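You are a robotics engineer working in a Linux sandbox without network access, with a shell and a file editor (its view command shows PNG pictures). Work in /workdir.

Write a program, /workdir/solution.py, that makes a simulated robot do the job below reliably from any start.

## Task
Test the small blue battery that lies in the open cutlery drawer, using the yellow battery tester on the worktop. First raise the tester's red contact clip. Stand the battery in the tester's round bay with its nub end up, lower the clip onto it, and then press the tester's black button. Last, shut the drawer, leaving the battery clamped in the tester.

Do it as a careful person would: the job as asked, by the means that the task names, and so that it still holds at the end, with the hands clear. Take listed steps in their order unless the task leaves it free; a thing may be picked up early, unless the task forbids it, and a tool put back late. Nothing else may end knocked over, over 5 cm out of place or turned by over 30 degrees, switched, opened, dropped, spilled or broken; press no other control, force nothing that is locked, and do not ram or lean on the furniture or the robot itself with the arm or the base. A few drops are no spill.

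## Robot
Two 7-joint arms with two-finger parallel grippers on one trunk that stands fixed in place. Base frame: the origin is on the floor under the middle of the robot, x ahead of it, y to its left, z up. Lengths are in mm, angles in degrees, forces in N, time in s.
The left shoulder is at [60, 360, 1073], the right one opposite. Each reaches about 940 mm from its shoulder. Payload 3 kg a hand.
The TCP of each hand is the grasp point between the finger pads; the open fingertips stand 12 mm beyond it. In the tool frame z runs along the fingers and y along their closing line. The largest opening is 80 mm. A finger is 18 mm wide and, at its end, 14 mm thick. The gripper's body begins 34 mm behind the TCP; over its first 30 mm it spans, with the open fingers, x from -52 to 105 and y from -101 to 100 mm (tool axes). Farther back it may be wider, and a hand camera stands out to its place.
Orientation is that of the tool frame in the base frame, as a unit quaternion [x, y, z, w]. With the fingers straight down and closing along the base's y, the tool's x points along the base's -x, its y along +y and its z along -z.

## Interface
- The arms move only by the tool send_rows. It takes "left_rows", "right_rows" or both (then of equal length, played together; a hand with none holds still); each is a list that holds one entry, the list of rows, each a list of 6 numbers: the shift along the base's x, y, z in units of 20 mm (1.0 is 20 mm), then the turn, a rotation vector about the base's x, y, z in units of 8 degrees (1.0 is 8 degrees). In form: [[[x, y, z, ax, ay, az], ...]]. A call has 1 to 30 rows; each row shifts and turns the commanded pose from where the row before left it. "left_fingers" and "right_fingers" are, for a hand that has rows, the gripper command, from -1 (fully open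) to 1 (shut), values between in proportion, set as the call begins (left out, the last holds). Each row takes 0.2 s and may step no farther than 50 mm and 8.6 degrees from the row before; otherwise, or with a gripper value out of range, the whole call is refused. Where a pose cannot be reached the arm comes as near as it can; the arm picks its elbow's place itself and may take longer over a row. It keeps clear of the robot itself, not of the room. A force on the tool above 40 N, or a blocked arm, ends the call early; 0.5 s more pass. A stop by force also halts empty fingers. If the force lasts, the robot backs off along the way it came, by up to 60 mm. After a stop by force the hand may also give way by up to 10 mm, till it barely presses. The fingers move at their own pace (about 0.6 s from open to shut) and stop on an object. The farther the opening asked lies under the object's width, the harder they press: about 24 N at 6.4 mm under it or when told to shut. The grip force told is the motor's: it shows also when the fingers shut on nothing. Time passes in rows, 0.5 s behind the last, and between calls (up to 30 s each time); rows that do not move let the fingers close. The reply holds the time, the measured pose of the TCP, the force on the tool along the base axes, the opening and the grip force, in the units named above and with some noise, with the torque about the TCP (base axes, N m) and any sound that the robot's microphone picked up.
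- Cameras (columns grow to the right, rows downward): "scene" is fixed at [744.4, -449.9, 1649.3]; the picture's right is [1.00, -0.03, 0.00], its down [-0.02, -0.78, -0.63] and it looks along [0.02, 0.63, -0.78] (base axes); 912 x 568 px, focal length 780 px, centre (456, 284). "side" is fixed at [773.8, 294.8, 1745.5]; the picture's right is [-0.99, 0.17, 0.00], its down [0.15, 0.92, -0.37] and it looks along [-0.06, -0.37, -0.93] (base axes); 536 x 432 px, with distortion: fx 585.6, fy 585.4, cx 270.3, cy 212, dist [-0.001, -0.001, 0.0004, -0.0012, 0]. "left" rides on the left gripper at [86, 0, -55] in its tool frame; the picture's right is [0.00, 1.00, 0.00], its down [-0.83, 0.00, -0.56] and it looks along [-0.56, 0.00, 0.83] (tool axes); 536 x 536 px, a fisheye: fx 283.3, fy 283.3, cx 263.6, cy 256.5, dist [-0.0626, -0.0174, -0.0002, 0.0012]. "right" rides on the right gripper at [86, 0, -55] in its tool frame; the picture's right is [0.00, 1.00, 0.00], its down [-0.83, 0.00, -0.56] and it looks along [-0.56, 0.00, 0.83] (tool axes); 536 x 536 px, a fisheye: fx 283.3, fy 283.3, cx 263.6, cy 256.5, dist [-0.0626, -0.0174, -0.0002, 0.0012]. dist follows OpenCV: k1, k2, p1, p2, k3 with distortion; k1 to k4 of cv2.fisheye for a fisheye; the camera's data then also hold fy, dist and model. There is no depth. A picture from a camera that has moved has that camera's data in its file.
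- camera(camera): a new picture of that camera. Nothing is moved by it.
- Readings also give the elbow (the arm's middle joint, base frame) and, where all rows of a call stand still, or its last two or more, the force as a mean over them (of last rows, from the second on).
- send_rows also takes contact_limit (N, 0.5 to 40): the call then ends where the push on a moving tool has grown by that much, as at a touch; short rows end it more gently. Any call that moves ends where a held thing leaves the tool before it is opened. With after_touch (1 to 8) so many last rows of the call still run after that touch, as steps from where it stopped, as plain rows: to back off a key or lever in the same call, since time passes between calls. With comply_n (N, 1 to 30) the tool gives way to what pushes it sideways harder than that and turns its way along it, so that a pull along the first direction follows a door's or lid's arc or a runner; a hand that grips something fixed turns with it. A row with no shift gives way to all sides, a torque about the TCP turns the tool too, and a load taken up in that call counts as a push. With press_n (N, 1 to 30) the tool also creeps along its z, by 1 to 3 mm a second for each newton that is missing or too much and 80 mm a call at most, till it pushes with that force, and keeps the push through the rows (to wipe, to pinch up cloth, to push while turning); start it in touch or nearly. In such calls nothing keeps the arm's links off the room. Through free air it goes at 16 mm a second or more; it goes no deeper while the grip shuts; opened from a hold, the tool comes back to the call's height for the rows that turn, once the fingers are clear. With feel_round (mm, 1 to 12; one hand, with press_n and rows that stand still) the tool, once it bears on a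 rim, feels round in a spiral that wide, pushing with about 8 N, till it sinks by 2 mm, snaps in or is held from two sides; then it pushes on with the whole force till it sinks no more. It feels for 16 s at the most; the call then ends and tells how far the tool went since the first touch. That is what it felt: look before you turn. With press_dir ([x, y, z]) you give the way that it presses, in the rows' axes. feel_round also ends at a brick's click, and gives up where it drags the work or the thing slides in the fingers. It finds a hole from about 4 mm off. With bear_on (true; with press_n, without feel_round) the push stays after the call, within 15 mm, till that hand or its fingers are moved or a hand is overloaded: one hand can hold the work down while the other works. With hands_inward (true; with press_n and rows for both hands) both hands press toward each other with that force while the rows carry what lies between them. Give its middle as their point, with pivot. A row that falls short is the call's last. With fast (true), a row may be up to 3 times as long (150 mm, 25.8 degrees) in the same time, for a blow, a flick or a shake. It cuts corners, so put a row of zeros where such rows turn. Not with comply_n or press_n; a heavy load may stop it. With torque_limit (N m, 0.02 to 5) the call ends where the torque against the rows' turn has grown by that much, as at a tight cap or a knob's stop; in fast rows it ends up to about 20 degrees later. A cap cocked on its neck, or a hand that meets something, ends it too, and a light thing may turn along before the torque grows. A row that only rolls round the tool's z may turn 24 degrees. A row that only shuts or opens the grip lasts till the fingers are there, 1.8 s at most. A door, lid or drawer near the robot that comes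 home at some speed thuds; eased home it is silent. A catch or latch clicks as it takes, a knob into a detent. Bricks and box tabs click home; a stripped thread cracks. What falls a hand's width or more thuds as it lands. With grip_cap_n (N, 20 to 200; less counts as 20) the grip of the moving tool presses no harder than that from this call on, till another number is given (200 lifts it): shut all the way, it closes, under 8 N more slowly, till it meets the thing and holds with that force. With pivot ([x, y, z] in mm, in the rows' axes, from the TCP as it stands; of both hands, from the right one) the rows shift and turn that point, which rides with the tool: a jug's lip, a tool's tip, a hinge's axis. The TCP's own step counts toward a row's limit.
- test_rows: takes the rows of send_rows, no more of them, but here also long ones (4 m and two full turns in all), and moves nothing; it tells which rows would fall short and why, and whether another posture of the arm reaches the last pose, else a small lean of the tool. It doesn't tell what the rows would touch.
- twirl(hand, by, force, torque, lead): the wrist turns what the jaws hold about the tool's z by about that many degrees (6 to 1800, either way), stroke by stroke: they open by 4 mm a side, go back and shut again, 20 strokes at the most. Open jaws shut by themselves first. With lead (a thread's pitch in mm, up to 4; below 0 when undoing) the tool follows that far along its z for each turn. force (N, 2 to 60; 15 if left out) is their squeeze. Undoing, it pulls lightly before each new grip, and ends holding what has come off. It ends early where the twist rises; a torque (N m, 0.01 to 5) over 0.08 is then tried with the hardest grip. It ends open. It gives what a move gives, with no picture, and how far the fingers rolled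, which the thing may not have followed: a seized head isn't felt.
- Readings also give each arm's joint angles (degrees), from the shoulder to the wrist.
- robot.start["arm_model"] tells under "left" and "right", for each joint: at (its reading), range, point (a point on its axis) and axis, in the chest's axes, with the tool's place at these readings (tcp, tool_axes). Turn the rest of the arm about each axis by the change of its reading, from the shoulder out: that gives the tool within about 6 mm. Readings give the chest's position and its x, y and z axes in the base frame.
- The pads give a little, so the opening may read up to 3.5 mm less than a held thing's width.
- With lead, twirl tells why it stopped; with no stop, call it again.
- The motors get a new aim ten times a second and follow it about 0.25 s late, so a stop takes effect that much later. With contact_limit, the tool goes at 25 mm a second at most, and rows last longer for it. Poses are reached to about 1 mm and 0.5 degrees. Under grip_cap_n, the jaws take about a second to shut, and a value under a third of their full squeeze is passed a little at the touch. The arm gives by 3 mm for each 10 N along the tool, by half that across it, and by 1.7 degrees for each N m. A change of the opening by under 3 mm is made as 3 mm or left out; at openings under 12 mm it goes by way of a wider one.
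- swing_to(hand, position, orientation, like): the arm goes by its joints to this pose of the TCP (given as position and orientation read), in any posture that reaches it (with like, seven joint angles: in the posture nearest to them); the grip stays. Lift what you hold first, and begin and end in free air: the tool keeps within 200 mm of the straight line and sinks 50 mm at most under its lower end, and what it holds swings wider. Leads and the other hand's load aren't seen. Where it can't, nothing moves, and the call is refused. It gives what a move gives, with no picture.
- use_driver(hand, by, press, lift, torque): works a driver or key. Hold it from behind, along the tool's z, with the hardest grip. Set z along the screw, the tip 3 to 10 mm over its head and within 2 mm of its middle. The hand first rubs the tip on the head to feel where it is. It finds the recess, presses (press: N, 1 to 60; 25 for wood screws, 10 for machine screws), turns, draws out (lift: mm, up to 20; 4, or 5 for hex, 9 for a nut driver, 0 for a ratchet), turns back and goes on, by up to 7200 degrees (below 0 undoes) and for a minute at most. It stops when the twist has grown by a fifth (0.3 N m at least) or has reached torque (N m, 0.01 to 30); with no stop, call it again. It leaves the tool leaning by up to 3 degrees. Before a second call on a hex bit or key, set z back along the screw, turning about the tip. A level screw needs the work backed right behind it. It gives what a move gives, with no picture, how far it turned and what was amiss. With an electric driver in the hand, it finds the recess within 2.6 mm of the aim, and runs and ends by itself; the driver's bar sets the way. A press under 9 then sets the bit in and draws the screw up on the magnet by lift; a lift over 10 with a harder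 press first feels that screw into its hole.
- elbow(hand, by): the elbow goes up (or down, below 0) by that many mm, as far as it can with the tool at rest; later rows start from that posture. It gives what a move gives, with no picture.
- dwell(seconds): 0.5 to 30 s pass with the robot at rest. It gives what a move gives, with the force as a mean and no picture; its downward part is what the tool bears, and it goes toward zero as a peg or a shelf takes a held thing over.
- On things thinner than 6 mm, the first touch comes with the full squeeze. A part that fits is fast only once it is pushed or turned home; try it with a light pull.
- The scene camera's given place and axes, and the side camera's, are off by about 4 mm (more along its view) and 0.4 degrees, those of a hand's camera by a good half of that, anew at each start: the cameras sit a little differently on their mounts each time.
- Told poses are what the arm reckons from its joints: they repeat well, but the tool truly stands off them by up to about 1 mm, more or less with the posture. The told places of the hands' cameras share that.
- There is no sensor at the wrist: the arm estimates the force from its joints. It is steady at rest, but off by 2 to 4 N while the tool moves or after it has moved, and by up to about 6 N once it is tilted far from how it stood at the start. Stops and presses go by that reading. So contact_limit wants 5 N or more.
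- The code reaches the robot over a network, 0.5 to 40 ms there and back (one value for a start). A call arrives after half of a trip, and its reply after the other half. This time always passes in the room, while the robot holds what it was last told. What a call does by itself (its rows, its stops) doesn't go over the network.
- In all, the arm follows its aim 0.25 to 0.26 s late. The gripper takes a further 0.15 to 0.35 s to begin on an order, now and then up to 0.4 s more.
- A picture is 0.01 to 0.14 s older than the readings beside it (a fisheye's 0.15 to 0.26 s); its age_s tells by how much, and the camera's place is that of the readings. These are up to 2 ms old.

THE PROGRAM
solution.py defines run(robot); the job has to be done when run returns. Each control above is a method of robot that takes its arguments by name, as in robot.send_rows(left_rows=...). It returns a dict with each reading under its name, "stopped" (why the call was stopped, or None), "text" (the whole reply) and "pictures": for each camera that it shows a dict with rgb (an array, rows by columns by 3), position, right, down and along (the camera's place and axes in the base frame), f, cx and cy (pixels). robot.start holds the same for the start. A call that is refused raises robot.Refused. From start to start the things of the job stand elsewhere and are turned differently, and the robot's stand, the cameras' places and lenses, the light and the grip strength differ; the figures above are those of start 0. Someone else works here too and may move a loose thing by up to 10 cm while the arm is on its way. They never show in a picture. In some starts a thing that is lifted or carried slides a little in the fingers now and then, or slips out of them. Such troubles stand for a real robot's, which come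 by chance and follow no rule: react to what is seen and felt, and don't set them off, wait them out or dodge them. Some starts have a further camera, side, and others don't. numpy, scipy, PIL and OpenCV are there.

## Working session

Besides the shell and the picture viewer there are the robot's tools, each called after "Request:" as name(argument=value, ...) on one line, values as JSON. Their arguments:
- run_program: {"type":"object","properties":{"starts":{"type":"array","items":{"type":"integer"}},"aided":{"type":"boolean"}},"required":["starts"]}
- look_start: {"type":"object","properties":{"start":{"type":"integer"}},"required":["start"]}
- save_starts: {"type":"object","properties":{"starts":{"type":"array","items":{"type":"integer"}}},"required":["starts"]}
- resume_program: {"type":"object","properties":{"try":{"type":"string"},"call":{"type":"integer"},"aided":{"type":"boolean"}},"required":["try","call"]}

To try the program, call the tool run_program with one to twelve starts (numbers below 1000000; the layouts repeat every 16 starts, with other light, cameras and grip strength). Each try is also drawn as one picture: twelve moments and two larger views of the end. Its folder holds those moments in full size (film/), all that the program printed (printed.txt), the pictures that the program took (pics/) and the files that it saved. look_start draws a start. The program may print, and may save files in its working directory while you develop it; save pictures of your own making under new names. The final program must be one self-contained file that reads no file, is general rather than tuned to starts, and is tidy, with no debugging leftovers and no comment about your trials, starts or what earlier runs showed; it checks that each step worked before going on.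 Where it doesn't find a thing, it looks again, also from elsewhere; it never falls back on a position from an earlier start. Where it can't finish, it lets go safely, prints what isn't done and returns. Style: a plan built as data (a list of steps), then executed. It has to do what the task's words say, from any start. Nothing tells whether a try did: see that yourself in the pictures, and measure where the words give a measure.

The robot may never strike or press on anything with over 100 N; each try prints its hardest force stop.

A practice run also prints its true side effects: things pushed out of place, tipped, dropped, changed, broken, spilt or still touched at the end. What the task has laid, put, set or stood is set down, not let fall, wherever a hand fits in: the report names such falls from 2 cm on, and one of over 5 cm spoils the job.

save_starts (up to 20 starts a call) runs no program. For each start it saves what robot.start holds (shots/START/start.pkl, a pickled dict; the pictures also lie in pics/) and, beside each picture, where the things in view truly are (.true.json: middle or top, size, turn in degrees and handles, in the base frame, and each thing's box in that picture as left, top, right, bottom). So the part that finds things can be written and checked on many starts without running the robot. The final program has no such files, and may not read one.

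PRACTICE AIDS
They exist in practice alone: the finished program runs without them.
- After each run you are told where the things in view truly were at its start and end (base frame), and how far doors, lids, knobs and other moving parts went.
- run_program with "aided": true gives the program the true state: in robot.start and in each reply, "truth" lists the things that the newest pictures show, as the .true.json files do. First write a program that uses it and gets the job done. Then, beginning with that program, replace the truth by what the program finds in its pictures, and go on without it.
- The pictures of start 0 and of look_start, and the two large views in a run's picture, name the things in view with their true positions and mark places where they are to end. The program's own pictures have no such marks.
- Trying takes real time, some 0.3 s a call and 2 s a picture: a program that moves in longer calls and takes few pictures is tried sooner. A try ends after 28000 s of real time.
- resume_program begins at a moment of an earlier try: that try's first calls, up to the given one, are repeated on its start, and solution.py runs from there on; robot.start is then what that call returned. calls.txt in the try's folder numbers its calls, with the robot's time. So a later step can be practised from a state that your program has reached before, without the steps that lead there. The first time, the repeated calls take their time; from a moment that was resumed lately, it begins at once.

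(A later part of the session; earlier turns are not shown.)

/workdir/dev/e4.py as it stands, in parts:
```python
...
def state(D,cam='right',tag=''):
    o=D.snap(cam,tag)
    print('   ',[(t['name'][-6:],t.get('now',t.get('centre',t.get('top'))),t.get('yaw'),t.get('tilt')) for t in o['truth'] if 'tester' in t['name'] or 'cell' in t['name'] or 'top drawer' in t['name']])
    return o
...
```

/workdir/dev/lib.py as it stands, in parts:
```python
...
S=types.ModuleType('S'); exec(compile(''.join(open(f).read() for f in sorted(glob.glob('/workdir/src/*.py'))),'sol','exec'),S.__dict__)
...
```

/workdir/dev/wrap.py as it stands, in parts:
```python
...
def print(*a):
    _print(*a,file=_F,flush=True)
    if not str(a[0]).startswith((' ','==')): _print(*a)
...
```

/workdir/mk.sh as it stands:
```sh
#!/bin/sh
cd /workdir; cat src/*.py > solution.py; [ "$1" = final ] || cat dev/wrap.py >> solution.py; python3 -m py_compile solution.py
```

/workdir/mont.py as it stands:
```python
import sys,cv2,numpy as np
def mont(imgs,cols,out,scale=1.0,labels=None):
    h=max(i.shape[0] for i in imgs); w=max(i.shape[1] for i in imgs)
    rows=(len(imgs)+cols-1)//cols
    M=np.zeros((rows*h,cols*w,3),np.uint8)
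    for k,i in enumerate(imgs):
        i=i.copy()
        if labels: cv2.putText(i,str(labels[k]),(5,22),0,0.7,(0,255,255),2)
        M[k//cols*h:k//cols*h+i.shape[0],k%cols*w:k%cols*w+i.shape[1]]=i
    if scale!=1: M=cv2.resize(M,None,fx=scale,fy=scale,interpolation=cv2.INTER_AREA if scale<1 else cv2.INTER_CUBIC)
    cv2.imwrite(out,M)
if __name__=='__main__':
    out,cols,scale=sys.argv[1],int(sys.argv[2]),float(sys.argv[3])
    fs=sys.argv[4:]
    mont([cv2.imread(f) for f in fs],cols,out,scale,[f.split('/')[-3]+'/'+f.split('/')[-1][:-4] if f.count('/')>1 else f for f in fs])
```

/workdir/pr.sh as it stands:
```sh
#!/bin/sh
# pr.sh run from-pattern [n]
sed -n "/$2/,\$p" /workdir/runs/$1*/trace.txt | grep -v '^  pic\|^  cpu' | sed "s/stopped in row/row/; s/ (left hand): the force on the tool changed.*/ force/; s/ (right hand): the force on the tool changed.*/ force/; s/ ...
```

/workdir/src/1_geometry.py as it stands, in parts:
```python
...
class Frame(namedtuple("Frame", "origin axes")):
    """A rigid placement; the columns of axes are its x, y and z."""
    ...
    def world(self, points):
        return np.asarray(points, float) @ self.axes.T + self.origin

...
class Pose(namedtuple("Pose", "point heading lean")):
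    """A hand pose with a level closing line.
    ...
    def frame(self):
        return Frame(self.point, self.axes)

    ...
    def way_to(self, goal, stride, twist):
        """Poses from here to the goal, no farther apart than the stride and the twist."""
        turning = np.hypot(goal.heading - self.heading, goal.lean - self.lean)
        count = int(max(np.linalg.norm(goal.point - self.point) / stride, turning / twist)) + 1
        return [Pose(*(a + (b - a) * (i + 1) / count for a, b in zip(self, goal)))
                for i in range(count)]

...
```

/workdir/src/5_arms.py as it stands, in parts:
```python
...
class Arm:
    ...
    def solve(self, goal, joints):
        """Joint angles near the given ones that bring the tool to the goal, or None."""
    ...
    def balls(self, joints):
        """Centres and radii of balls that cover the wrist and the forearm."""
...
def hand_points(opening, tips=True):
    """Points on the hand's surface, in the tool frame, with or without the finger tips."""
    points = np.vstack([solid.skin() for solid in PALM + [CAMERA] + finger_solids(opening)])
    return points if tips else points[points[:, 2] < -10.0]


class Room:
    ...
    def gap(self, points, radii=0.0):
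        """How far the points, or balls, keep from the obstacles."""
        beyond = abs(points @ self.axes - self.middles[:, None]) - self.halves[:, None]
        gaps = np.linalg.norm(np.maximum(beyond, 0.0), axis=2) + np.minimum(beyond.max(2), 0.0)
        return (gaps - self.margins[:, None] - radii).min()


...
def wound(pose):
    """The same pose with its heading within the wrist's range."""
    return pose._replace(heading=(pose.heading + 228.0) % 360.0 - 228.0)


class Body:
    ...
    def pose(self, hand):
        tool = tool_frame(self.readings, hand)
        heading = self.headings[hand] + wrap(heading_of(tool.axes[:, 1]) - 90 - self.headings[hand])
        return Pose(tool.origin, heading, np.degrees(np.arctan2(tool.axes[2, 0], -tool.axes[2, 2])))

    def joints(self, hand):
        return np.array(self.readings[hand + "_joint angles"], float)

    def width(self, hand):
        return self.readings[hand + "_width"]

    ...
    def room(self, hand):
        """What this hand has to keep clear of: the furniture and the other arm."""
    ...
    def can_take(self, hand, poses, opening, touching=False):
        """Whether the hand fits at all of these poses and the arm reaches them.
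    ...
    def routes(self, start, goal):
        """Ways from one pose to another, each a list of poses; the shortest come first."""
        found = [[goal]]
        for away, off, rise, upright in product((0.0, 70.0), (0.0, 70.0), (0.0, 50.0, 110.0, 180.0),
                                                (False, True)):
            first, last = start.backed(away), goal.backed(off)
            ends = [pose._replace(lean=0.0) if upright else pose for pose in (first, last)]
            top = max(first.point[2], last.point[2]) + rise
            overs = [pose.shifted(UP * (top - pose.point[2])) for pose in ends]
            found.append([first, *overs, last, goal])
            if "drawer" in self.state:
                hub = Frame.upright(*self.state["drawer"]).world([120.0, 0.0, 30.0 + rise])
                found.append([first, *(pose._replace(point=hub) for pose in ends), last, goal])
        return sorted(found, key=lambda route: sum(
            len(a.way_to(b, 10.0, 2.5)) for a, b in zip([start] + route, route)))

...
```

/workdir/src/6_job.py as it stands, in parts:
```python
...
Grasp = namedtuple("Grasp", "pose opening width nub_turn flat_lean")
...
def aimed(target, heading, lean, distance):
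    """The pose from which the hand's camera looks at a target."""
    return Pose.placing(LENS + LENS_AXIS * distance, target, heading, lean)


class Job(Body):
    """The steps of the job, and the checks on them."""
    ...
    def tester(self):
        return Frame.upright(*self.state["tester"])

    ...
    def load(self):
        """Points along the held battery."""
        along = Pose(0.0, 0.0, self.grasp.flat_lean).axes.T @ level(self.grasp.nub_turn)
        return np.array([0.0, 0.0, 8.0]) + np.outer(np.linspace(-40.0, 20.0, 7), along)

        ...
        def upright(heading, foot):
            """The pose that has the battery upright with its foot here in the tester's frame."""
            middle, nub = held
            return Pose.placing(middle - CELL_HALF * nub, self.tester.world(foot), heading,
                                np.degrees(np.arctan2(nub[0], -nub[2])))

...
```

```bash
cd /workdir/dev && cat > dbg.py <<'E'
from lib import *
def job(run,k=0):
    d=glob.glob(f'/workdir/runs/{run}*')[0]
    F,start=pickle.load(open(d+'/fail.pkl','rb')); f=F[k]
    L=pickle.load(open(d+'/log.pkl','rb'))
    class Rb: pass
    Rb.start=dict(start,pictures={l['cam']:0 for l in L})
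    J=S.Job(Rb); J.state=f['state']; J.readings=f['readings']; J.headings=f['headings']
    if f['grasp']: J.grasp=S.Grasp(S.Pose(*f['grasp'][0]),*f['grasp'][1:])
    return J,f,L
def why(J,hand,goal,opening=None,load=None,every=4):
    p=J.pose(hand); goal=S.wound(goal); room=J.room(hand); w=round(J.width(hand)); w=w if opening is None else min(w,opening)
    pts=S.hand_points(w); pts=pts if load is None else np.vstack([pts,load])
    print('start',p,'goal',goal,[room.gap(q.frame.world(pts)) for q in (p,goal)])
    for route in J.routes(p,goal)[::every]:
        poses=[q for a,b in zip([p]+route,route) for q in a.way_to(b,12,4)]
        g=[room.gap(q.frame.world(pts)) for q in poses]
        j=J.joints(hand); msg='ok'
        for k,q in enumerate(poses):
            j2=J.arms[hand].solve(q.frame,j)
            if j2 is None: msg=f'ik {k} {q.point.round()} {q.heading:.0f} {q.lean:.0f} {j.round()}'; break
            j=j2
            if room.gap(*J.arms[hand].balls(j))<0: msg=f'ball {k} {q.point.round()} {q.heading:.0f} {q.lean:.0f} {j.round()}'; break
        print(len(route),len(poses),round(min(g),1),np.argmin(g),msg)
E
cat > g3.py <<'E'
from dbg import *
J,f,L=job('010_start0')
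print(f['tb'][-400:])
middle=J.tester.world([25,15,35.])
for more,dist in ((0, 180), (8, 200), (12, 250), (12, 320)):
    g=S.aimed(middle,110,45+more,dist); print(g,J.can_take('left',[g],80))
g=[S.aimed(middle,110,45+more,dist) for more,dist in ((0, 180), (8, 200), (12, 250), (12, 320))]
g=[x for x in g if J.can_take('left',[x],80)][0]
why(J,'left',g,80,every=2)
print(J.arms['left'].low,J.arms['left'].high)
E
python3 g3.py
```

```text
st.act(job)
         ~~~~~~^^^^^
  File "solution.py", line 1084, in survey
    self.go("left", options[self.first_possible(options, 80)][1][0], opening=80)
    ~~~~~~~^^^^^^^^^^^^^^^^^^^^^^^^^^^^^^^^^^^^^^^^^^^^^^^^^^^^^^^^^^^^^^^^^^^^^
  File "solution.py", line 851, in go
    raise Trouble(f"there is no clear way for the {hand} hand")
<run_path>.Trouble: there is no clear way for the left hand

Pose(point=array([ 875.32,   73.3 , 1017.68]), heading=110, lean=45) True
Pose(point=array([ 869.63,   88.92, 1028.13]), heading=110, lean=53) True
Pose(point=array([ 860.98,  112.69, 1068.98]), heading=110, lean=57) True
Pose(point=array([ 851.71,  138.16, 1133.52]), heading=110, lean=57) True
start Pose(point=array([ 833.4,   16.3, 1017.8]), heading=np.float64(-0.11115945308659292), lean=np.float64(-28.128046413183228)) goal Pose(point=array([ 875.32,   73.3 , 1017.68]), heading=110.0, lean=45) [np.float64(31.873524271299956), np.float64(39.3336310263248)]
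1 34 10.1 10 ik 4 [ 840.   25. 1018.] 16 -17 [ 32.  62. -17.  36.   3.  68.  38.]
5 46 31.9 0 ik 9 [ 838.   23. 1068.] 13 -20 [ 32.  60. -17.  33.   2.  70.  35.]
5 48 39.3 46 ik 12 [ 814.   26. 1080.] 19 -15 [ 34.  54. -18.  40.   3.  74.  40.]
5 50 10.6 15 ik 4 [ 833.   16. 1018.] -0 -14 [ 31.  59. -12.  41.   3.  65.  24.]
5 52 31.9 0 ik 4 [ 833.   16. 1062.] -0 -17 [ 31.  56. -13.  41.   3.  65.  25.]
5 56 31.9 0 ik 12 [ 836.   20. 1128.] 6 -24 [ 33.  53. -16.  38.   1.  67.  28.]
5 57 39.3 56 ik 15 [ 809.   32. 1130.] 16 -17 [ 34.  51. -18.  39.   2.  76.  37.]
5 55 39.3 53 ik 10 [ 800.   16. 1111.] -0 -11 [ 31.  53. -13.  37.   5.  78.  24.]
5 62 31.9 0 ik 5 [ 833.   16. 1074.] -0 -19 [ 32.  55. -14.  43.   2.  64.  25.]
5 56 31.9 0 ik 4 [ 833.   16. 1062.] -0 -16 [ 30.  58. -13.  37.   3.  68.  24.]
5 65 31.9 0 ik 14 [ 833.   16. 1177.] -0 -28 [ 32.  53. -16.  33.   1.  69.  25.]
5 60 39.3 59 ik 10 [ 800.   16. 1080.] -0 -11 [ 32.  50. -13.  45.   4.  72.  24.]
5 62 39.3 61 ik 10 [ 800.   16. 1135.] -0 -14 [ 33.  49. -14.  42.   4.  74.  24.]
5 67 39.3 66 ik 18 [ 806.   25. 1190.] 10 -22 [ 34.  49. -17.  35.   1.  76.  31.]
5 72 39.3 70 ik 12 [ 800.   16. 1158.] -0 -16 [ 32.  52. -14.  33.   4.  79.  24.]
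5 77 31.9 0 ik 14 [ 833.   16. 1178.] -0 -28 [ 32.  53. -16.  33.   1.  69.  25.]
5 79 39.3 78 ik 20 [ 800.   16. 1248.] -0 -28 [ 34.  47. -16.  33.   0.  75.  25.]
[-160.  -95. -160.   33. -160.  -29. -205.] [160.  95. 160. 170. 160. 175. 115.]
```

```bash
cd /workdir && python3 - <<'E'
p='src/5_arms.py'; s=open(p).read()
old=s[s.index("            if \"drawer\" in self.state:\n                hub"):s.index("        return sorted(found, key=lambda route")]
new='''            middle = (overs[0].point + overs[1].point) / 2
            hubs = [middle - [nearer, 0.0, 0.0] for nearer in (100.0, 200.0)]
            if "drawer" in self.state:
                hubs.append(Frame.upright(*self.state["drawer"]).world([120.0, 0.0, 30.0 + rise]))
            found += [[first, *(pose._replace(point=hub) for pose in ends), last, goal]
                      for hub in hubs]
'''
s=s.replace(old,new); open(p,'w').write(s)
E
./mk.sh
```

```text
(no output)
```

Request:
run_program(starts=[0,10,12], aided=true)

```text
start 0: the program ran to its end; ended at 121 s after 98 calls; force stops 0; side effects: none; picture: runs/011_start0/film.png
truly, at the start (base frame, mm): battery tester contact clip middle [874.0, 1.0, 993.0], turned to -0.0 degrees (shut 0.0, open 110.0); alkaline cell middle [721.0, 96.0, 785.0], turned -78.0 degrees; battery tester bay top [876.0, -2.0, 940.0], turned -150.0 degrees; battery tester button middle [856.0, 32.0, 939.0], slid to -0.0 (shut 0.0, open 2.0); galley top drawer middle [678.0, 9.0, 792.0], slid to 300.0 (shut 0.0, open 377.0); microwave power dial middle [901.0, 417.0, 1094.0], turned to 180.0 degrees (shut 0.0, open 180.0); microwave timer dial middle [901.0, 417.0, 1002.0], turned to 0.0 degrees (shut 0.0, open 300.0); fork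 middle [622.0, 182.0, 780.0], turned -92.0 degrees; fork middle [625.0, 142.0, 780.0], turned -91.0 degrees; dessert spoon middle [633.0, -161.0, 783.0], turned -89.0 degrees; fork middle [617.0, 101.0, 780.0], turned -91.0 degrees; dessert spoon middle [617.0, -107.0, 783.0], turned -89.0 degrees
truly, at the end (base frame, mm): battery tester contact clip middle [887.0, -22.0, 1010.0], turned to 103.1 degrees (shut 0.0, open 110.0); alkaline cell middle [818.0, 100.0, 785.0], turned -177.0 degrees; battery tester bay top [876.0, -2.0, 940.0], turned -150.0 degrees; battery tester button middle [856.0, 32.0, 939.0], slid to -0.0 (shut 0.0, open 2.0); galley top drawer middle [678.0, 9.0, 792.0], slid to 300.0 (shut 0.0, open 377.0); microwave power dial middle [901.0, 417.0, 1094.0], turned to 180.0 degrees (shut 0.0, open 180.0); microwave timer dial middle [901.0, 417.0, 1002.0], turned to 0.0 degrees (shut 0.0, open 300.0); fork middle [622.0, 182.0, 780.0], turned -92.0 degrees; mini oven door middle [289.0, -662.0, 1071.0], turned to -0.0 degrees (shut 0.0, open 88.0); fork middle [625.0, 142.0, 780.0], turned -91.0 degrees; dessert spoon middle [633.0, -161.0, 783.0], turned -89.0 degrees
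truly, parts that move: battery tester contact clip turns from 0 (shut) to 110 (open) degrees: -0 at the start, -0 to 103.1 on the way, 103.1 at the end; battery tester button slides from 0 (shut) to 2 (open) mm: -0 at the start, -0 to -0 on the way, -0 at the end; galley top drawer slides from 0 (shut) to 377 (open) mm: 300 at the start, 300 to 300 on the way, 300 at the end; microwave power dial turns from 0 (shut) to 180 (open) degrees: 180 at the start, 180 to 180 on the way, 180 at the end; microwave timer dial turns from 0 (shut) to 300 (open) degrees: 0 at the start, 0 to 0 on the way, 0 at the end; mini oven door turns from 0 (shut) to 88 (open) degrees: -0 at the start, -0 to -0 on the way, -0 at the end; battery tester needle turns from 0 (shut) to 96 (open) degrees: 0 at the start, 0 to 0 on the way, 0 at the end; galley second drawer slides from 0 (shut) to 377 (open) mm: 0 at the start, 0 to 0 on the way, 0 at the end
Could not lay the battery handy: the battery was not seen.
Could not lay the battery handy: there is no room to take the battery.
Could not lay the battery handy: there is no room to take the battery.
Could not lay the battery handy: there is no room to take the battery.
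Could not lay the battery handy: there is no room to take the battery.
Could not lay the battery handy: there is no room to take the battery.
Could not lay the battery handy: there is no room to take the battery.
Not done: lay the battery handy; take the battery by its nub end; stand the battery in the bay; lower the clip; press the button; shut the drawer; take the hands away.

start 10: the program ran to its end; ended at 83 s after 69 calls; force stops 0; side effects: none; picture: runs/011_start10/film.png
truly, at the start (base frame, mm): battery tester contact clip middle [853.0, 116.0, 993.0], turned to -0.0 degrees (shut 0.0, open 110.0); alkaline cell middle [792.0, 74.0, 785.0], turned -34.0 degrees; battery tester bay top [855.0, 113.0, 940.0], turned -150.0 degrees; battery tester button middle [835.0, 147.0, 939.0], slid to -0.0 (shut 0.0, open 2.0); galley top drawer middle [728.0, -41.0, 792.0], slid to 300.0 (shut 0.0, open 377.0); dessert spoon middle [667.0, -158.0, 783.0], turned -89.0 degrees; dessert spoon middle [683.0, -211.0, 783.0], turned -89.0 degrees
truly, at the end (base frame, mm): battery tester contact clip middle [866.0, 94.0, 1010.0], turned to 99.5 degrees (shut 0.0, open 110.0); alkaline cell middle [792.0, 74.0, 785.0], turned -34.0 degrees; battery tester bay top [855.0, 113.0, 940.0], turned -150.0 degrees; battery tester button middle [835.0, 146.0, 939.0], slid to -0.0 (shut 0.0, open 2.0); galley top drawer middle [728.0, -41.0, 792.0], slid to 300.0 (shut 0.0, open 377.0); microwave power dial middle [951.0, 367.0, 1094.0], turned to 180.0 degrees (shut 0.0, open 180.0); microwave timer dial middle [951.0, 367.0, 1002.0], turned to 0.0 degrees (shut 0.0, open 300.0); battery tester middle [880.0, 145.0, 948.0], turned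 -150.0 degrees; dessert spoon middle [683.0, -211.0, 783.0], turned -89.0 degrees; mini oven door middle [339.0, -712.0, 1071.0], turned to -0.0 degrees (shut 0.0, open 88.0); battery tester needle middle [906.0, 153.0, 940.0], turned to 0.0 degrees (shut 0.0, open 96.0); fork middle [672.0, 132.0, 780.0], turned -92.0 degrees
truly, parts that move: battery tester contact clip turns from 0 (shut) to 110 (open) degrees: -0 at the start, -0 to 99.5 on the way, 99.5 at the end; battery tester button slides from 0 (shut) to 2 (open) mm: -0 at the start, -0 to -0 on the way, -0 at the end; galley top drawer slides from 0 (shut) to 377 (open) mm: 300 at the start, 300 to 300 on the way, 300 at the end; mini oven door turns from 0 (shut) to 88 (open) degrees: -0 at the start, -0 to -0 on the way, -0 at the end; battery tester needle turns from 0 (shut) to 96 (open) degrees: 0 at the start, 0 to 0 on the way, 0 at the end; microwave timer dial turns from 0 (shut) to 300 (open) degrees: 0 at the start, 0 to 0 on the way, 0 at the end; microwave power dial turns from 0 (shut) to 180 (open) degrees: 180 at the start, 180 to 180 on the way, 180 at the end; microwave door turns from 0 (shut) to 100 (open) degrees: 0 at the start, 0 to 0 on the way, 0 at the end
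Could not lay the battery handy: there is no room to take the battery.
Could not lay the battery handy: there is no room to take the battery.
Could not lay the battery handy: there is no room to take the battery.
Could not lay the battery handy: there is no room to take the battery.
Could not lay the battery handy: there is no room to take the battery.
Could not lay the battery handy: there is no room to take the battery.
Could not lay the battery handy: there is no room to take the battery.
Not done: lay the battery handy; take the battery by its nub end; stand the battery in the bay; lower the clip; press the button; shut the drawer; take the hands away.

start 12: the program ran to its end; ended at 213 s after 123 calls; force stops 0; side effects: none; picture: runs/011_start12/film.png
truly, at the start (base frame, mm): battery tester contact clip middle [703.0, -13.0, 993.0], turned to -0.0 degrees (shut 0.0, open 110.0); alkaline cell middle [632.0, -38.0, 785.0], turned -117.0 degrees; battery tester bay top [705.0, -16.0, 940.0], turned -150.0 degrees; battery tester button middle [685.0, 18.0, 939.0], slid to -0.0 (shut 0.0, open 2.0); galley top drawer middle [578.0, -41.0, 792.0], slid to 300.0 (shut 0.0, open 377.0); microwave power dial middle [801.0, 367.0, 1094.0], turned to 180.0 degrees (shut 0.0, open 180.0); dessert spoon middle [533.0, -211.0, 783.0], turned -89.0 degrees; battery tester middle [730.0, 16.0, 948.0], turned -150.0 degrees; battery tester needle middle [756.0, 24.0, 940.0], turned to 0.0 degrees (shut 0.0, open 96.0); microwave timer dial middle [801.0, 367.0, 1002.0], turned to 0.0 degrees (shut 0.0, open 300.0); dessert spoon middle [517.0, -158.0, 783.0], turned -89.0 degrees
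truly, at the end (base frame, mm): battery tester contact clip middle [703.0, -13.0, 994.0], turned to 2.3 degrees (shut 0.0, open 110.0); alkaline cell middle [705.0, -17.0, 965.0], turned -62.0 degrees; battery tester bay top [705.0, -16.0, 940.0], turned -150.0 degrees; battery tester button middle [685.0, 18.0, 939.0], slid to -0.0 (shut 0.0, open 2.0); galley top drawer middle [878.0, -41.0, 792.0], slid to -0.0 (shut 0.0, open 377.0); microwave timer dial middle [801.0, 367.0, 1002.0], turned to 0.0 degrees (shut 0.0, open 300.0); microwave door middle [783.0, 583.0, 1044.0], turned to 0.0 degrees (shut 0.0, open 100.0); battery tester needle middle [756.0, 24.0, 940.0], turned to 0.3 degrees (shut 0.0, open 96.0); battery tester middle [730.0, 16.0, 948.0], turned -150.0 degrees
truly, parts that move: battery tester contact clip turns from 0 (shut) to 110 (open) degrees: -0 at the start, -0 to 101 on the way, 2.3 at the end; battery tester button slides from 0 (shut) to 2 (open) mm: -0 at the start, -0 to 2 on the way, -0 at the end; galley top drawer slides from 0 (shut) to 377 (open) mm: 300 at the start, -0 to 300 on the way, -0 at the end; microwave power dial turns from 0 (shut) to 180 (open) degrees: 180 at the start, 180 to 180 on the way, 180 at the end; battery tester needle turns from 0 (shut) to 96 (open) degrees: 0 at the start, 0 to 86.8 on the way, 0.3 at the end; microwave timer dial turns from 0 (shut) to 300 (open) degrees: 0 at the start, 0 to 0 on the way, 0 at the end; galley second drawer slides from 0 (shut) to 377 (open) mm: 0 at the start, 0 to 0 on the way, 0 at the end; galley third drawer slides from 0 (shut) to 377 (open) mm: 0 at the start, 0 to 0 on the way, 0 at the end
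Could not take the battery by its nub end: there is no room to take the battery.
Done.
```

```bash
cd /workdir && ./pr.sh 011_start0 '== 2' 45; cd dev; python3 - <<'E'
import pickle,glob
L=pickle.load(open('/workdir/runs/011_start0/log.pkl','rb'))
for i,l in enumerate(L):
    c=[t for t in l['truth'] or [] if t['name']=='alkaline cell']
    print(i,l['n'],c and (c[0]['centre'],c[0].get('yaw')),end='; ')
E
```

```text
== 2 find the battery (call 25)
 c26 t40.1 l n20 p[506.4 79.1 990.3] h0 l-3 F[-0.9, 0.3, -3.0] w0.0 J[37 1 -5 131 -2 45 34] 
 c27 t42.6 l n6 {f-1.0} p[507.1 78.9 990.5] h0 l-3 F[-0.1, 0.4, -2.4] w79.6 J[37 1 -5 131 -2 45 34] 
 c30 t45.3 l n5 p[508.7 -61.2 990.4] h-0 l-3 F[-0.3, 1.9, 0.4] w79.6 J[43 15 1 111 -3 52 46] 
 fit 7 [9, 10] cell [718.1 95.8 785.9] nub -82 rise 3 [err [-2.9 -0.2 0.9]] {'cell': 1.0, 'band': 0.99}
 fit 8 [9, 10] cell [719.5 96.1 784.6] nub -79 rise 0 [err [-1.5 0.1 -0.4]] {'cell': 0.99, 'band': 1.0}
== 3 lay the battery handy (call 32)
 c33 t49.0 l n6 {f-0.6499999999999999} p[508.6 -61.1 990.2] h-0 l-3 F[-1.1, 1.6, -0.1] w65.5 J[43 15 1 111 -3 51 45] 
 c34 t51.3 l n9 p[700. 88.7 833.3] h18 l-27 F[-2.9, 0.6, -1.4] w65.5 J[44 41 -22 107 -18 17 65] 
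 fit 9 [11] cell [800.4 99.2 784.6] nub 23 rise 0 [err [-17.6 -0.8 -0.4]] {'cell': 0.24}
Could not lay the battery handy: the battery was not seen.
== 2 find the battery (call 36)
 c37 t54.7 l n8 p[507.9 78.7 989.9] h0 l-3 F[-0.2, 1.8, -1.3] w65.5 J[38 1 -5 130 -2 46 34] 
 c38 t56.8 l n6 {f-1.0} p[508. 78.7 989.8] h0 l-3 F[-0.1, 1.4, -2.5] w79.6 J[38 1 -5 130 -2 46 34] 
 c41 t59.3 l n4 p[508.8 -61.4 990.1] h0 l-3 F[0.8, 1.6, 0.1] w79.6 J[43 15 0 111 -3 52 46] 
 fit 10 [12, 13] cell [831.8 101. 778.9] nub 4 rise -8 [err [13.8 1. -6.1]] {'cell': 0.76, 'band': 0.72}
 fit 11 [12, 13] cell [829.9 101. 778.9] nub 4 rise 0 [err [11.9 1. -6.1]] {'cell': 0.85, 'band': 0.67}
 fit 12 [12, 13] cell [875.5 -3.2 964.6] nub 0 rise 90 [err [57.5 -103.2 179.6]] {}
 c44 t62.1 l n5 p[657.8 -58.9 1065.3] h0 l-25 F[0.1, 0.8, -1.5] w79.6 J[43 23 -6 94 -18 44 49] 
 c47 t65.2 l n6 p[655.3 141.1 1064.6] h-0 l-25 F[-0.5, 1.9, 0.6] w79.6 J[31 6 -10 120 -15 32 32] 
 fit 13 [14, 15] cell [815.5 99.4 783.9] nub -176 rise 4 [err [-2.5 -0.6 -1.1]] {'cell': 0.86, 'band': 0.99}
 fit 14 [14, 15] cell [815.4 99.3 784.6] nub -176 rise 0 [err [-2.6 -0.7 -0.4]] {'cell': 0.81, 'band': 0.97}
== 3 lay the battery handy (call 49)
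Could not lay the battery handy: there is no room to take the battery.
== 2 find the battery (call 49)
 c50 t68.8 l n6 p[507.7 78.6 989.9] h-0 l-3 F[-0.1, 2.3, -0.1] w79.6 J[36 1 -3 130 -2 46 34] 
 c53 t72.0 l n4 p[510. -59.6 990. ] h0 l-3 F[-0.5, 1.1, 0.4] w79.6 J[45 15 -2 112 -2 51 45] 
 fit 15 [16, 17] cell [831.8 101. 778.2] nub 4 rise -7 [err [13.8 1. -6.8]] {'cell': 0.77, 'band': 0.64}
 fit 16 [16, 17] cell [829.7 101. 778.2] nub 4 rise 0 [err [11.7 1. -6.8]] {'cell': 0.91, 'band': 0.45}
 fit 17 [16, 17] cell [875.5 -3.2 964.6] nub 0 rise 90 [err [57.5 -103.2 179.6]] {}
 c56 t75.6 l n5 p[656.1 -61.3 1065.5] h0 l-25 F[-0.3, 1.4, 0.4] w79.6 J[45 23 -8 95 -17 44 48] 
 c59 t79.2 l n6 p[656.4 139.5 1065. ] h0 l-25 F[0.4, 0.0, -0.3] w79.6 J[33 6 -12 120 -14 32 32] 
 fit 18 [18, 19] cell [815.5 99.5 783.9] nub -176 rise 4 [err [-2.5 -0.5 -1.1]] {'cell': 0.86, 'band': 0.98}
 fit 19 [18, 19] cell [815.4 99.4 784.6] nub -176 rise 0 [err [-2.6 -0.6 -0.4]] {'cell': 0.79, 'band': 0.96}
== 3 lay the battery handy (call 61)
Could not lay the battery handy: there is no room to take the battery.
== 2 find the battery (call 61)
 c62 t82.8 l n6 p[507.9 79.6 989. ] h-0 l-3 F[0.9, 0.4, 1.1] w79.6 J[38 1 -5 130 -3 46 34] 
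 c65 t86.3 l n5 p[508.7 -60.4 990.5] h0 l-3 F[1.7, 1.1, 0.7] w79.6 J[43 15 0 112 -3 51 45] 
 fit 20 [20, 21] cell [831.6 101.1 777.4] nub 4 rise -3 [err [13.6 1.1 -7.6]] {'cell': 0.84, 'band': 0.71}
 fit 21 [20, 21] cell [830.8 101. 777.4] nub 4 rise 0 [err [12.8 1. -7.6]] {'cell': 0.86, 'band': 0.7}
 fit 22 [20, 21] cell [875.5 -3.2 964.6] nub 0 rise 90 [err [57.5 -103.2 179.6]] {}
 c68 t89.1 l n5 p[657.7 -58.7 1065.4] h0 l-25 F[-0.7, 0.7, -0.5] w79.6 J[46 23 -10 95 -16 44 47] 
 c71 t92.0 l n6 p[655.2 139.9 1064.2] h-0 l-25 F[-1.7, -0.8, -0.6] w79.6 J[34 6 -14 120 -14 31 32] 
 fit 23 [22, 23] cell [815.2 99.7 784.1] nub -175 rise 4 [err [-2.8 -0.3 -0.9]] {'cell': 0.84, 'band': 0.95}
0 1 ([721.0, 96.0, 785.0], -78.0); 1 2 ([721.0, 96.0, 785.0], -78.0); 2 3 ([721.0, 96.0, 785.0], -78.0); 3 4 ([721.0, 96.0, 785.0], -78.0); 4 8 ([721.0, 96.0, 785.0], -78.0); 5 11 ([721.0, 96.0, 785.0], -78.0); 6 16 ([721.0, 96.0, 785.0], -78.0); 7 20 ([721.0, 96.0, 785.0], -78.0); 8 25 ([721.0, 96.0, 785.0], -78.0); 9 29 ([721.0, 96.0, 785.0], -78.0); 10 32 ([721.0, 96.0, 785.0], -78.0); 11 36 ([818.0, 100.0, 785.0], -177.0); 12 40 ([818.0, 100.0, 785.0], -177.0); 13 43 ([818.0, 100.0, 785.0], -177.0); 14 46 ([818.0, 100.0, 785.0], -177.0); 15 49 ([818.0, 100.0, 785.0], -177.0); 16 52 ([818.0, 100.0, 785.0], -177.0); 17 55 ([818.0, 100.0, 785.0], -177.0); 18 58 ([818.0, 100.0, 785.0], -177.0); 19 61 ([818.0, 100.0, 785.0], -177.0); 20 64 ([818.0, 100.0, 785.0], -177.0); 21 67 ([818.0, 100.0, 785.0], -177.0); 22 70 ([818.0, 100.0, 785.0], -177.0); 23 73 ([818.0, 100.0, 785.0], -177.0); 24 76 ([818.0, 100.0, 785.0], -177.0); 25 79 ([818.0, 100.0, 785.0], -177.0); 26 82 ([818.0, 100.0, 785.0], -177.0); 27 85 ([818.0, 100.0, 785.0], -177.0); 28 88 ([818.0, 100.0, 785.0], -177.0); 29 91 ([818.0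, 100.0, 785.0], -177.0); 30 94 ([818.0, 100.0, 785.0], -177.0); 31 97 ([818.0, 100.0, 785.0], -177.0); 
```

View /workdir/runs/011_start0/film.png

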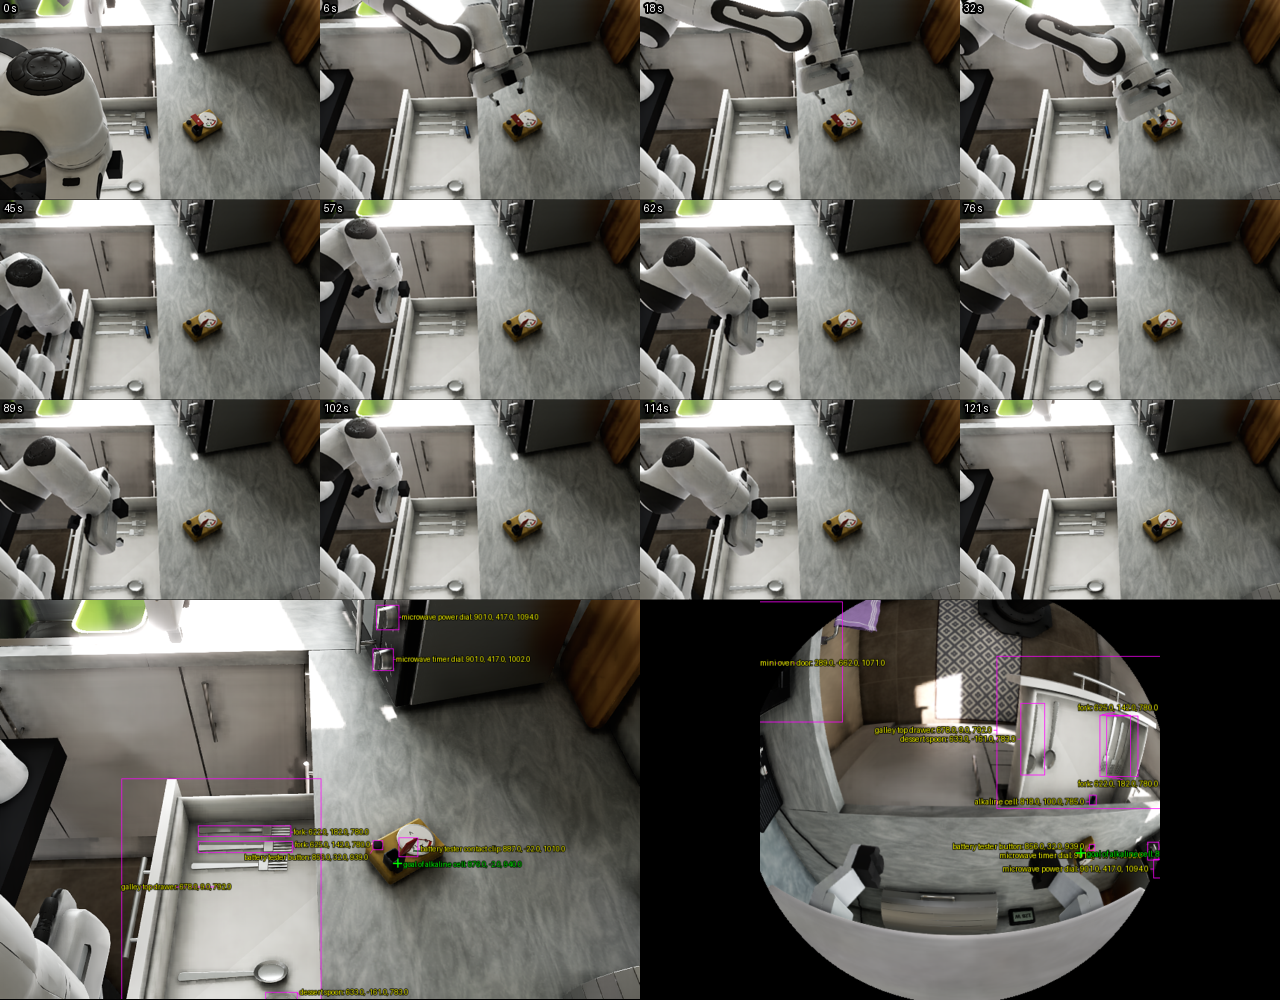

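```bash
cd /workdir/dev && cat truth.py; python3 - <<'E'
from truth import load
import numpy as np
for s in range(16):
    d,T=load(s)
    c=T.get('alkaline cell'); dr=T['galley top drawer']['centre']; b=T['battery tester bay']['top']
    print(s,dr,'bay',b,'cell rel',c and (np.array(c['centre'])-dr)[:2],c and c['yaw'])
E
cd ..; ./pr.sh 011_start12 '== 3' 75
```

```text
import json,glob,pickle,numpy as np
def load(s):
    d=pickle.load(open(f'/workdir/shots/{s}/start.pkl','rb')); T={}
    for f in glob.glob(f'/workdir/shots/{s}/pics/*.true.json'):
        for t in json.load(open(f))['things']: T[t['name']]=t
    return d,T
0 [678.0, 9.0, 792.0] bay [876.0, -2.0, 940.0] cell rel [43. 87.] -78.0
1 [678.0, -41.0, 792.0] bay [805.0, -1.0, 940.0] cell rel [-127.   -4.] -106.0
2 [578.0, -41.0, 792.0] bay [705.0, 44.0, 940.0] cell rel [-16. -56.] -105.0
3 [678.0, -41.0, 792.0] bay [805.0, 26.0, 940.0] cell rel [-101.  -25.] 159.0
4 [678.0, -41.0, 792.0] bay [805.0, 40.0, 940.0] cell rel [-121.  -56.] -106.0
5 [678.0, 9.0, 792.0] bay [844.0, -2.0, 940.0] cell rel [-41.  13.] -9.0
6 [678.0, -41.0, 792.0] bay [805.0, -20.0, 940.0] cell rel [ 5. 48.] -45.0
7 [678.0, -41.0, 792.0] bay [805.0, 117.0, 940.0] cell rel [  9. -27.] -151.0
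8 [578.0, 59.0, 792.0] bay [705.0, -3.0, 940.0] cell rel [-64. -56.] 173.0
9 [628.0, 9.0, 792.0] bay [755.0, 90.0, 940.0] cell rel [-128.    0.] 6.0
10 [728.0, -41.0, 792.0] bay [855.0, 113.0, 940.0] cell rel [ 64. 115.] -34.0
11 [728.0, -41.0, 792.0] bay [855.0, 61.0, 940.0] cell rel [ 5. 58.] 21.0
12 [578.0, -41.0, 792.0] bay [705.0, -16.0, 940.0] cell rel [54.  3.] -117.0
13 [678.0, 9.0, 792.0] bay [805.0, -35.0, 940.0] cell rel [-72. -42.] -40.0
14 [578.0, 59.0, 792.0] bay [705.0, 8.0, 940.0] cell rel [ 59. -60.] -5.0
15 [578.0, 59.0, 792.0] bay [705.0, 14.0, 940.0] cell rel [54. 19.] 179.0
== 3 lay the battery handy (call 32)
 c33 t46.8 l n6 {f-0.6499999999999999} p[406.3 -114.7 989.4] h0 l-3 F[0.8, 0.8, 1.0] w65.5 J[68 11 -14 117 0 50 54] 
 c34 t48.9 l n8 p[610.6 -32.3 833.4] h-19 l-27 F[1.5, -0.1, 2.0] w65.5 J[49 37 -14 115 -8 3 28] 
 fit 9 [11] cell [631.9 -38.5 784.3] nub -117 rise 0 [err [-0.1 -0.5 -0.7]] {'cell': 1.0, 'band': 0.8}
 c37 t52.3 l n9 {cl 7.0} p[630.6 -38.3 798.8] h-19 l-27 F[0.9, 0.6, 2.7] w65.5 J[47 44 -13 109 -8 2 28] 
 c38 t55.0 l n14 {cl 6.0} p[631.5 -38.9 793.1] h-19 l-27 F[-0.1, -0.5, 2.4] w65.5 J[47 45 -13 109 -8 2 28] STOP row 11 force
 c39 t55.7 l n1 p[631.6 -39. 793.1] h-19 l-27 F[0.2, -0.7, 1.8] w65.5 J[47 45 -13 109 -8 2 28] 
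 c40 t57.8 l n6 {f1.0} p[631.4 -39. 794.1] h-19 l-27 F[0.2, 0.1, 0.9] w49.7 J[47 44 -13 109 -8 2 28] 
 c41 t59.0 l n3 p[620.8 -33.8 819.3] h-19 l-27 F[1.9, 1.5, 0.8] w49.7 J[48 40 -13 113 -8 3 28] 
 c42 t61.7 l n7 p[473. -54.8 869.6] h-19 l0 F[1.4, 0.9, 1.2] w49.7 J[46 23 -1 120 1 37 25] 
 c43 t67.1 l n24 p[472.9 -54.4 869.2] h-185 l0 F[1.0, -0.5, 1.2] w49.7 J[18 26 27 120 -19 38 -127] 
 c44 t68.4 l n4 p[525. -74.7 815.9] h-185 l-27 F[0.9, -1.8, -1.3] w49.7 J[16 52 30 84 -8 72 -141] 
 c45 t72.3 l n20 {cl 6.0} p[525.9 -75.1 794.1] h-185 l-27 F[0.1, -0.6, 0.2] w49.7 J[17 54 29 83 -9 70 -141] STOP row 17 force
 c46 t74.6 l n6 {f-0.6499999999999999} p[525.9 -75.1 794.1] h-185 l-27 F[0.0, -0.6, -0.3] w65.9 J[17 54 29 83 -9 70 -141] 
 c47 t76.0 l n4 p[524.7 -73.4 832.8] h-185 l-27 F[-0.5, -1.2, -2.6] w65.9 J[16 50 30 84 -8 73 -140] 
== 4 take the battery by its nub end (call 47)
 c48 t79.8 l n6 {f0.35} p[524.8 -73.8 832.7] h-185 l-28 F[-1.3, -1.8, -2.8] w25.6 J[16 51 30 84 -7 73 -140] 
 c49 t81.5 l n5 p[429.5 -25.8 923.7] h-185 l-27 F[0.0, -1.3, -1.5] w25.6 J[6 25 38 112 2 69 -141] 
 c50 t88.0 l n30 p[429.5 -25.3 924.6] h18 l27 F[-1.4, -1.6, -0.5] w25.6 J[23 17 17 119 20 61 46] 
 c51 t90.5 l n10 p[428.8 -26.4 923.6] h85 l45 F[-4.0, -1.2, -1.5] w25.6 J[20 8 22 138 83 32 53] 
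 c52 t91.8 l n4 p[534.3 21.4 874.5] h85 l45 F[-3.1, -1.7, -1.9] w25.6 J[14 23 15 125 72 38 51] 
 c53 t93.0 l n3 p[528.7 -27.4 823.9] h85 l45 F[-1.6, -0.2, 0.0] w25.6 J[18 32 17 119 77 31 48] 
 fit 10 [12] cell [526. -74.7 784.3] nub 77 rise 0 [err [0. 0.3 -0.7]] {'cell': 1.0, 'band': 0.96}
Could not take the battery by its nub end: there is no room to take the battery.
== 2 find the battery (call 55)
 c56 t97.6 l n14 p[407.4 25.3 989.1] h0 l-3 F[1.2, -0.1, 0.1] w25.6 J[34 -6 10 139 -1 44 45] 
 c57 t99.9 l n6 {f-1.0} p[407. 25.6 989.6] h-0 l-3 F[1.7, 0.0, 0.7] w79.9 J[34 -6 10 139 -1 44 45] 
 c60 t102.4 l n4 p[406.2 -115. 989.6] h0 l-3 F[0.3, 1.2, -0.1] w79.9 J[40 12 16 117 -7 51 59] 
 fit 11 [13, 14] cell [524.9 -75. 784.9] nub 79 rise 3 [err [-1.1 -0. -0.1]] {'cell': 0.92, 'band': 0.98}
 fit 12 [13, 14] cell [525.4 -75.1 784.3] nub 77 rise 0 [err [-0.6 -0.1 -0.7]] {'cell': 0.94, 'band': 1.0}
== 4 take the battery by its nub end (call 62)
 c63 t105.9 l n6 {f0.35} p[406.4 -114.1 989.7] h0 l-3 F[-0.1, 0.6, -0.4] w25.6 J[39 11 16 117 -7 50 59] 
 c64 t109.2 l n14 p[535. -29.1 824.3] h78 l45 F[-2.8, -2.3, -0.9] w25.6 J[13 34 21 116 65 35 50] 
 fit 13 [15] cell [526.3 -74.7 784.3] nub 77 rise 0 [err [0.3 0.3 -0.7]] {'cell': 1.0, 'band': 0.96}
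 c67 t112.6 l n9 {cl 7.0} p[530.2 -59.3 799.1] h77 l45 F[-2.9, -1.2, -0.2] w25.6 J[16 40 22 112 66 32 50] 
 c68 t115.5 l n14 {cl 6.0} p[530.1 -60.3 793.1] h77 l45 F[-2.8, -2.2, -0.7] w25.6 J[16 40 22 112 66 31 49] STOP row 11 force
 c69 t116.2 l n1 p[529.8 -60.6 794.2] h77 l45 F[-2.7, -1.5, -1.3] w25.6 J[16 40 22 112 66 31 49] 
 c70 t118.3 l n6 {f1.0} p[529.9 -60.6 794.1] h77 l45 F[-2.8, -2.2, -1.3] w13.0 J[16 40 21 112 66 32 50] 
 c71 t119.4 l n3 p[532.9 -42.4 815.1] h77 l45 F[-3.3, -2.2, -2.7] w13.0 J[14 36 21 115 66 34 50] 
== 5 stand the battery in the bay (call 71)
 c72 t122.0 l n8 p[533.4 -42.3 1015.4] h78 l45 F[-2.4, -2.0, -2.3] w13.0 J[14 13 19 118 56 48 71] 
 c73 t127.4 l n24 p[691.8 5.8 1015.3] h-59 l-45 F[-0.2, -0.9, -0.8] w13.0 J[-21 35 54 112 0 8 -42] 
 fit 14 [16] tester [704.4 -16.3 909.3 30.4] clip 46 [err [-0.6 -0.3 -0.7 0.4] clip 101.0] {'tester': 0.64}
 fit 15 [16] tester [704.4 -16.3 909.3 30.4] clip 100 [err [-0.6 -0.3 -0.7 0.4] clip 101.0] cell [696. -1.4 999.7] nub 141 rise 89 [err [-0. 0.6 -0.3]] foot [0.4 16.5 65.4] {'tester': 0.71, 'cell': 0.97, 'band'
 c76 t131.6 r n6 {f1.0} p[560. -339.4 1180. ] h-0 l0 F[1.1, 0.7, -0.8] w0.0 J[1 -11 1 115 0 76 2] 
 c77 t134.4 r n9 p[605.6 -74.3 1030.2] h31 l-48 F[0.8, 0.7, -1.1] w0.0 J[-15 11 52 135 43 -15 -46] 
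 fit 16 [17] tester [704.4 -16.3 909.3 30.4] clip 100 [err [-0.6 -0.3 -0.7 0.4] clip 101.0] rm[1.8 2. 0.2] {'tester': 0.78, 'clip': 0.59}
 c80 t137.3 l n6 p[700.3 -9.5 1003.1] h-60 l-44 F[-0.1, 0.7, -0.3] w13.0 J[-16 37 50 108 -1 10 -41] 
 fit 17 [18, 19] tester [704.3 -16.2 909.3 30.4] clip 101 [err [-0.7 -0.2 -0.7 0.4] clip 101.0] cell [704. -16. 988.] nub -55 rise 89 [err [-1. 1. -0.]] foot [-0.1 0.7 53.7] {'tester': 0.76, 'clip': 0.64, 'cell
 c84 t139.4 l n1 p[700.4 -9.6 1001.3] h-60 l-45 F[-0.9, -0.3, 0.7] w13.0 J[-17 38 50 108 -1 9 -41] 
 fit 18 [20, 21] tester [704.4 -16. 909.3 30.4] clip 101 [err [-0.6 -0. -0.7 0.4] clip 101.0] cell [704.2 -16.5 985.4] nub 128 rise 90 [err [-0.8 0.5 -0.6]] foot [-0.4 -0.4 51.1] {'tester': 0.74, 'clip': 0.67, 
 c88 t146.6 l n27 {cl 6.0} p[700.7 -10. 980.2] h-60 l-45 F[-0.7, -0.1, 0.2] w13.0 J[-15 40 49 108 -2 7 -42] STOP row 26 force
 c89 t148.7 l n6 {f0.35} p[700.7 -10. 980.2] h-60 l-45 F[-0.8, -0.4, -0.4] w25.9 J[-15 40 49 108 -2 7 -42] 
 c90 t150.2 l n5 p[677.2 28.8 999.9] h-60 l-45 F[-1.1, -0.4, -0.7] w25.9 J[-27 36 58 117 0 7 -44] 
 fit 19 [22, 23] tester [704.5 -16.2 909.3 30.3] clip 101 [err [-0.5 -0.2 -0.7 0.3] clip 101.0] cell [704.4 -16.7 963.9] nub -49 rise 88 [err [-0.6 0.3 -1.1]] foot [-0.5 0.6 29.6] {'tester': 0.73, 'clip': 0.7, 
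== 6 lower the clip (call 93)
 c94 t154.5 l n11 p[559.3 299.8 1179.8] h-0 l-0 F[0.3, -1.7, 0.8] w25.9 J[-42 -16 44 115 11 77 -2] 
 c95 t155.9 r n4 p[733. -64.6 1065.2] h30 l-50 F[-1.1, 0.3, 0.2] w0.0 J[18 21 11 111 36 -1 -40] 
 fit 20 [24] tester [701.9 -16.4 909.3 30.2] clip 101 [err [-3.1 -0.4 -0.7 0.2] clip 101.0] {'tester': 0.61, 'clip': 0.72}
 c98 t158.7 r n5 p[731.3 -64. 1020.1] h30 l-50 F[-1.4, -0.3, -0.1] w0.0 J[8 26 23 112 38 -8 -46] 
 c99 t163.6 r n22 {cl 10.0} p[702.6 -18.1 1013.6] h30 l-50 F[0.1, -0.2, 1.2] w0.0 J[20 26 15 113 38 -11 -40] 
 c100 t166.0 r n12 {cl 6.0} p[702.5 -17.1 1010.7] h30 l-50 F[-1.3, -1.0, 2.6] w0.0 J[21 26 14 113 38 -11 -40] STOP row 9 force
 c101 t167.1 r n3 p[702.7 -17.3 1036. ] h30 l-50 F[-1.0, 0.5, -0.1] w0.0 J[26 23 8 113 38 -7 -38] 
 c102 t168.5 r n4 p[603. -73.1 1029.1] h30 l-48 F[0.8, 1.0, 0.2] w0.0 J[-14 10 48 137 32 -15 -34] 
 fit 21 [25] tester [704.2 -15.7 909.3 29.4] clip 1 [err [-0.8 0.3 -0.7 -0.6] clip 2.3] {'tester': 0.78, 'clip': 0.58}
 fit 22 [25] tester [703.9 -15.9 909.3 29.3] clip 1 [err [-1.1 0.1 -0.7 -0.7] clip 2.3] cell [704.8 -15.9 965.2] nub -116 rise 87 [err [-0.2 1.1 0.2]] foot [1.8 0.2 30.9] {'tester': 0.79, 'clip': 0.66, 'cell': 
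== 7 press the button (call 104)
 c105 t172.6 r n9 p[559.4 -340.5 1179.3] h-0 l-0 F[1.7, 0.0, -0.3] w0.0 J[0 -11 2 115 0 76 2] 
 c106 t174.9 l n6 {f1.0} p[559.9 299.9 1180.2] h-0 l-0 F[0.9, -0.8, 0.9] w0.0 J[-42 -15 44 114 10 77 -2] 
 c107 t179.3 l n19 p[674.5 38.2 990.3] h120 l45 F[-1.9, -0.5, 0.7] w0.0 J[-18 29 50 116 36 9 106] 
 fit 23 [26] tester [704.6 -16.3 909.3 30.4] clip 3 [err [-0.4 -0.3 -0.7 0.4] clip 2.3] {'tester': 0.85, 'clip': 0.98}
 needle -42.0 0.0 -0.0
 c110 t181.8 l n4 p[683.7 20.1 960. ] h120 l45 F[-0.8, 0.4, 1.6] w0.0 J[-8 32 42 112 44 8 100] 
 c111 t184.5 l n14 {cl 7.0} p[683.1 19.7 954.5] h120 l45 F[-0.1, -1.6, 2.6] w0.0 J[-8 33 42 112 44 6 99] STOP row 11 force
 c112 t185.2 l n1 p[683.2 19.8 954.1] h120 l45 F[-0.3, -1.0, 6.8] w0.0 J[-9 34 43 112 44 6 99] 
```

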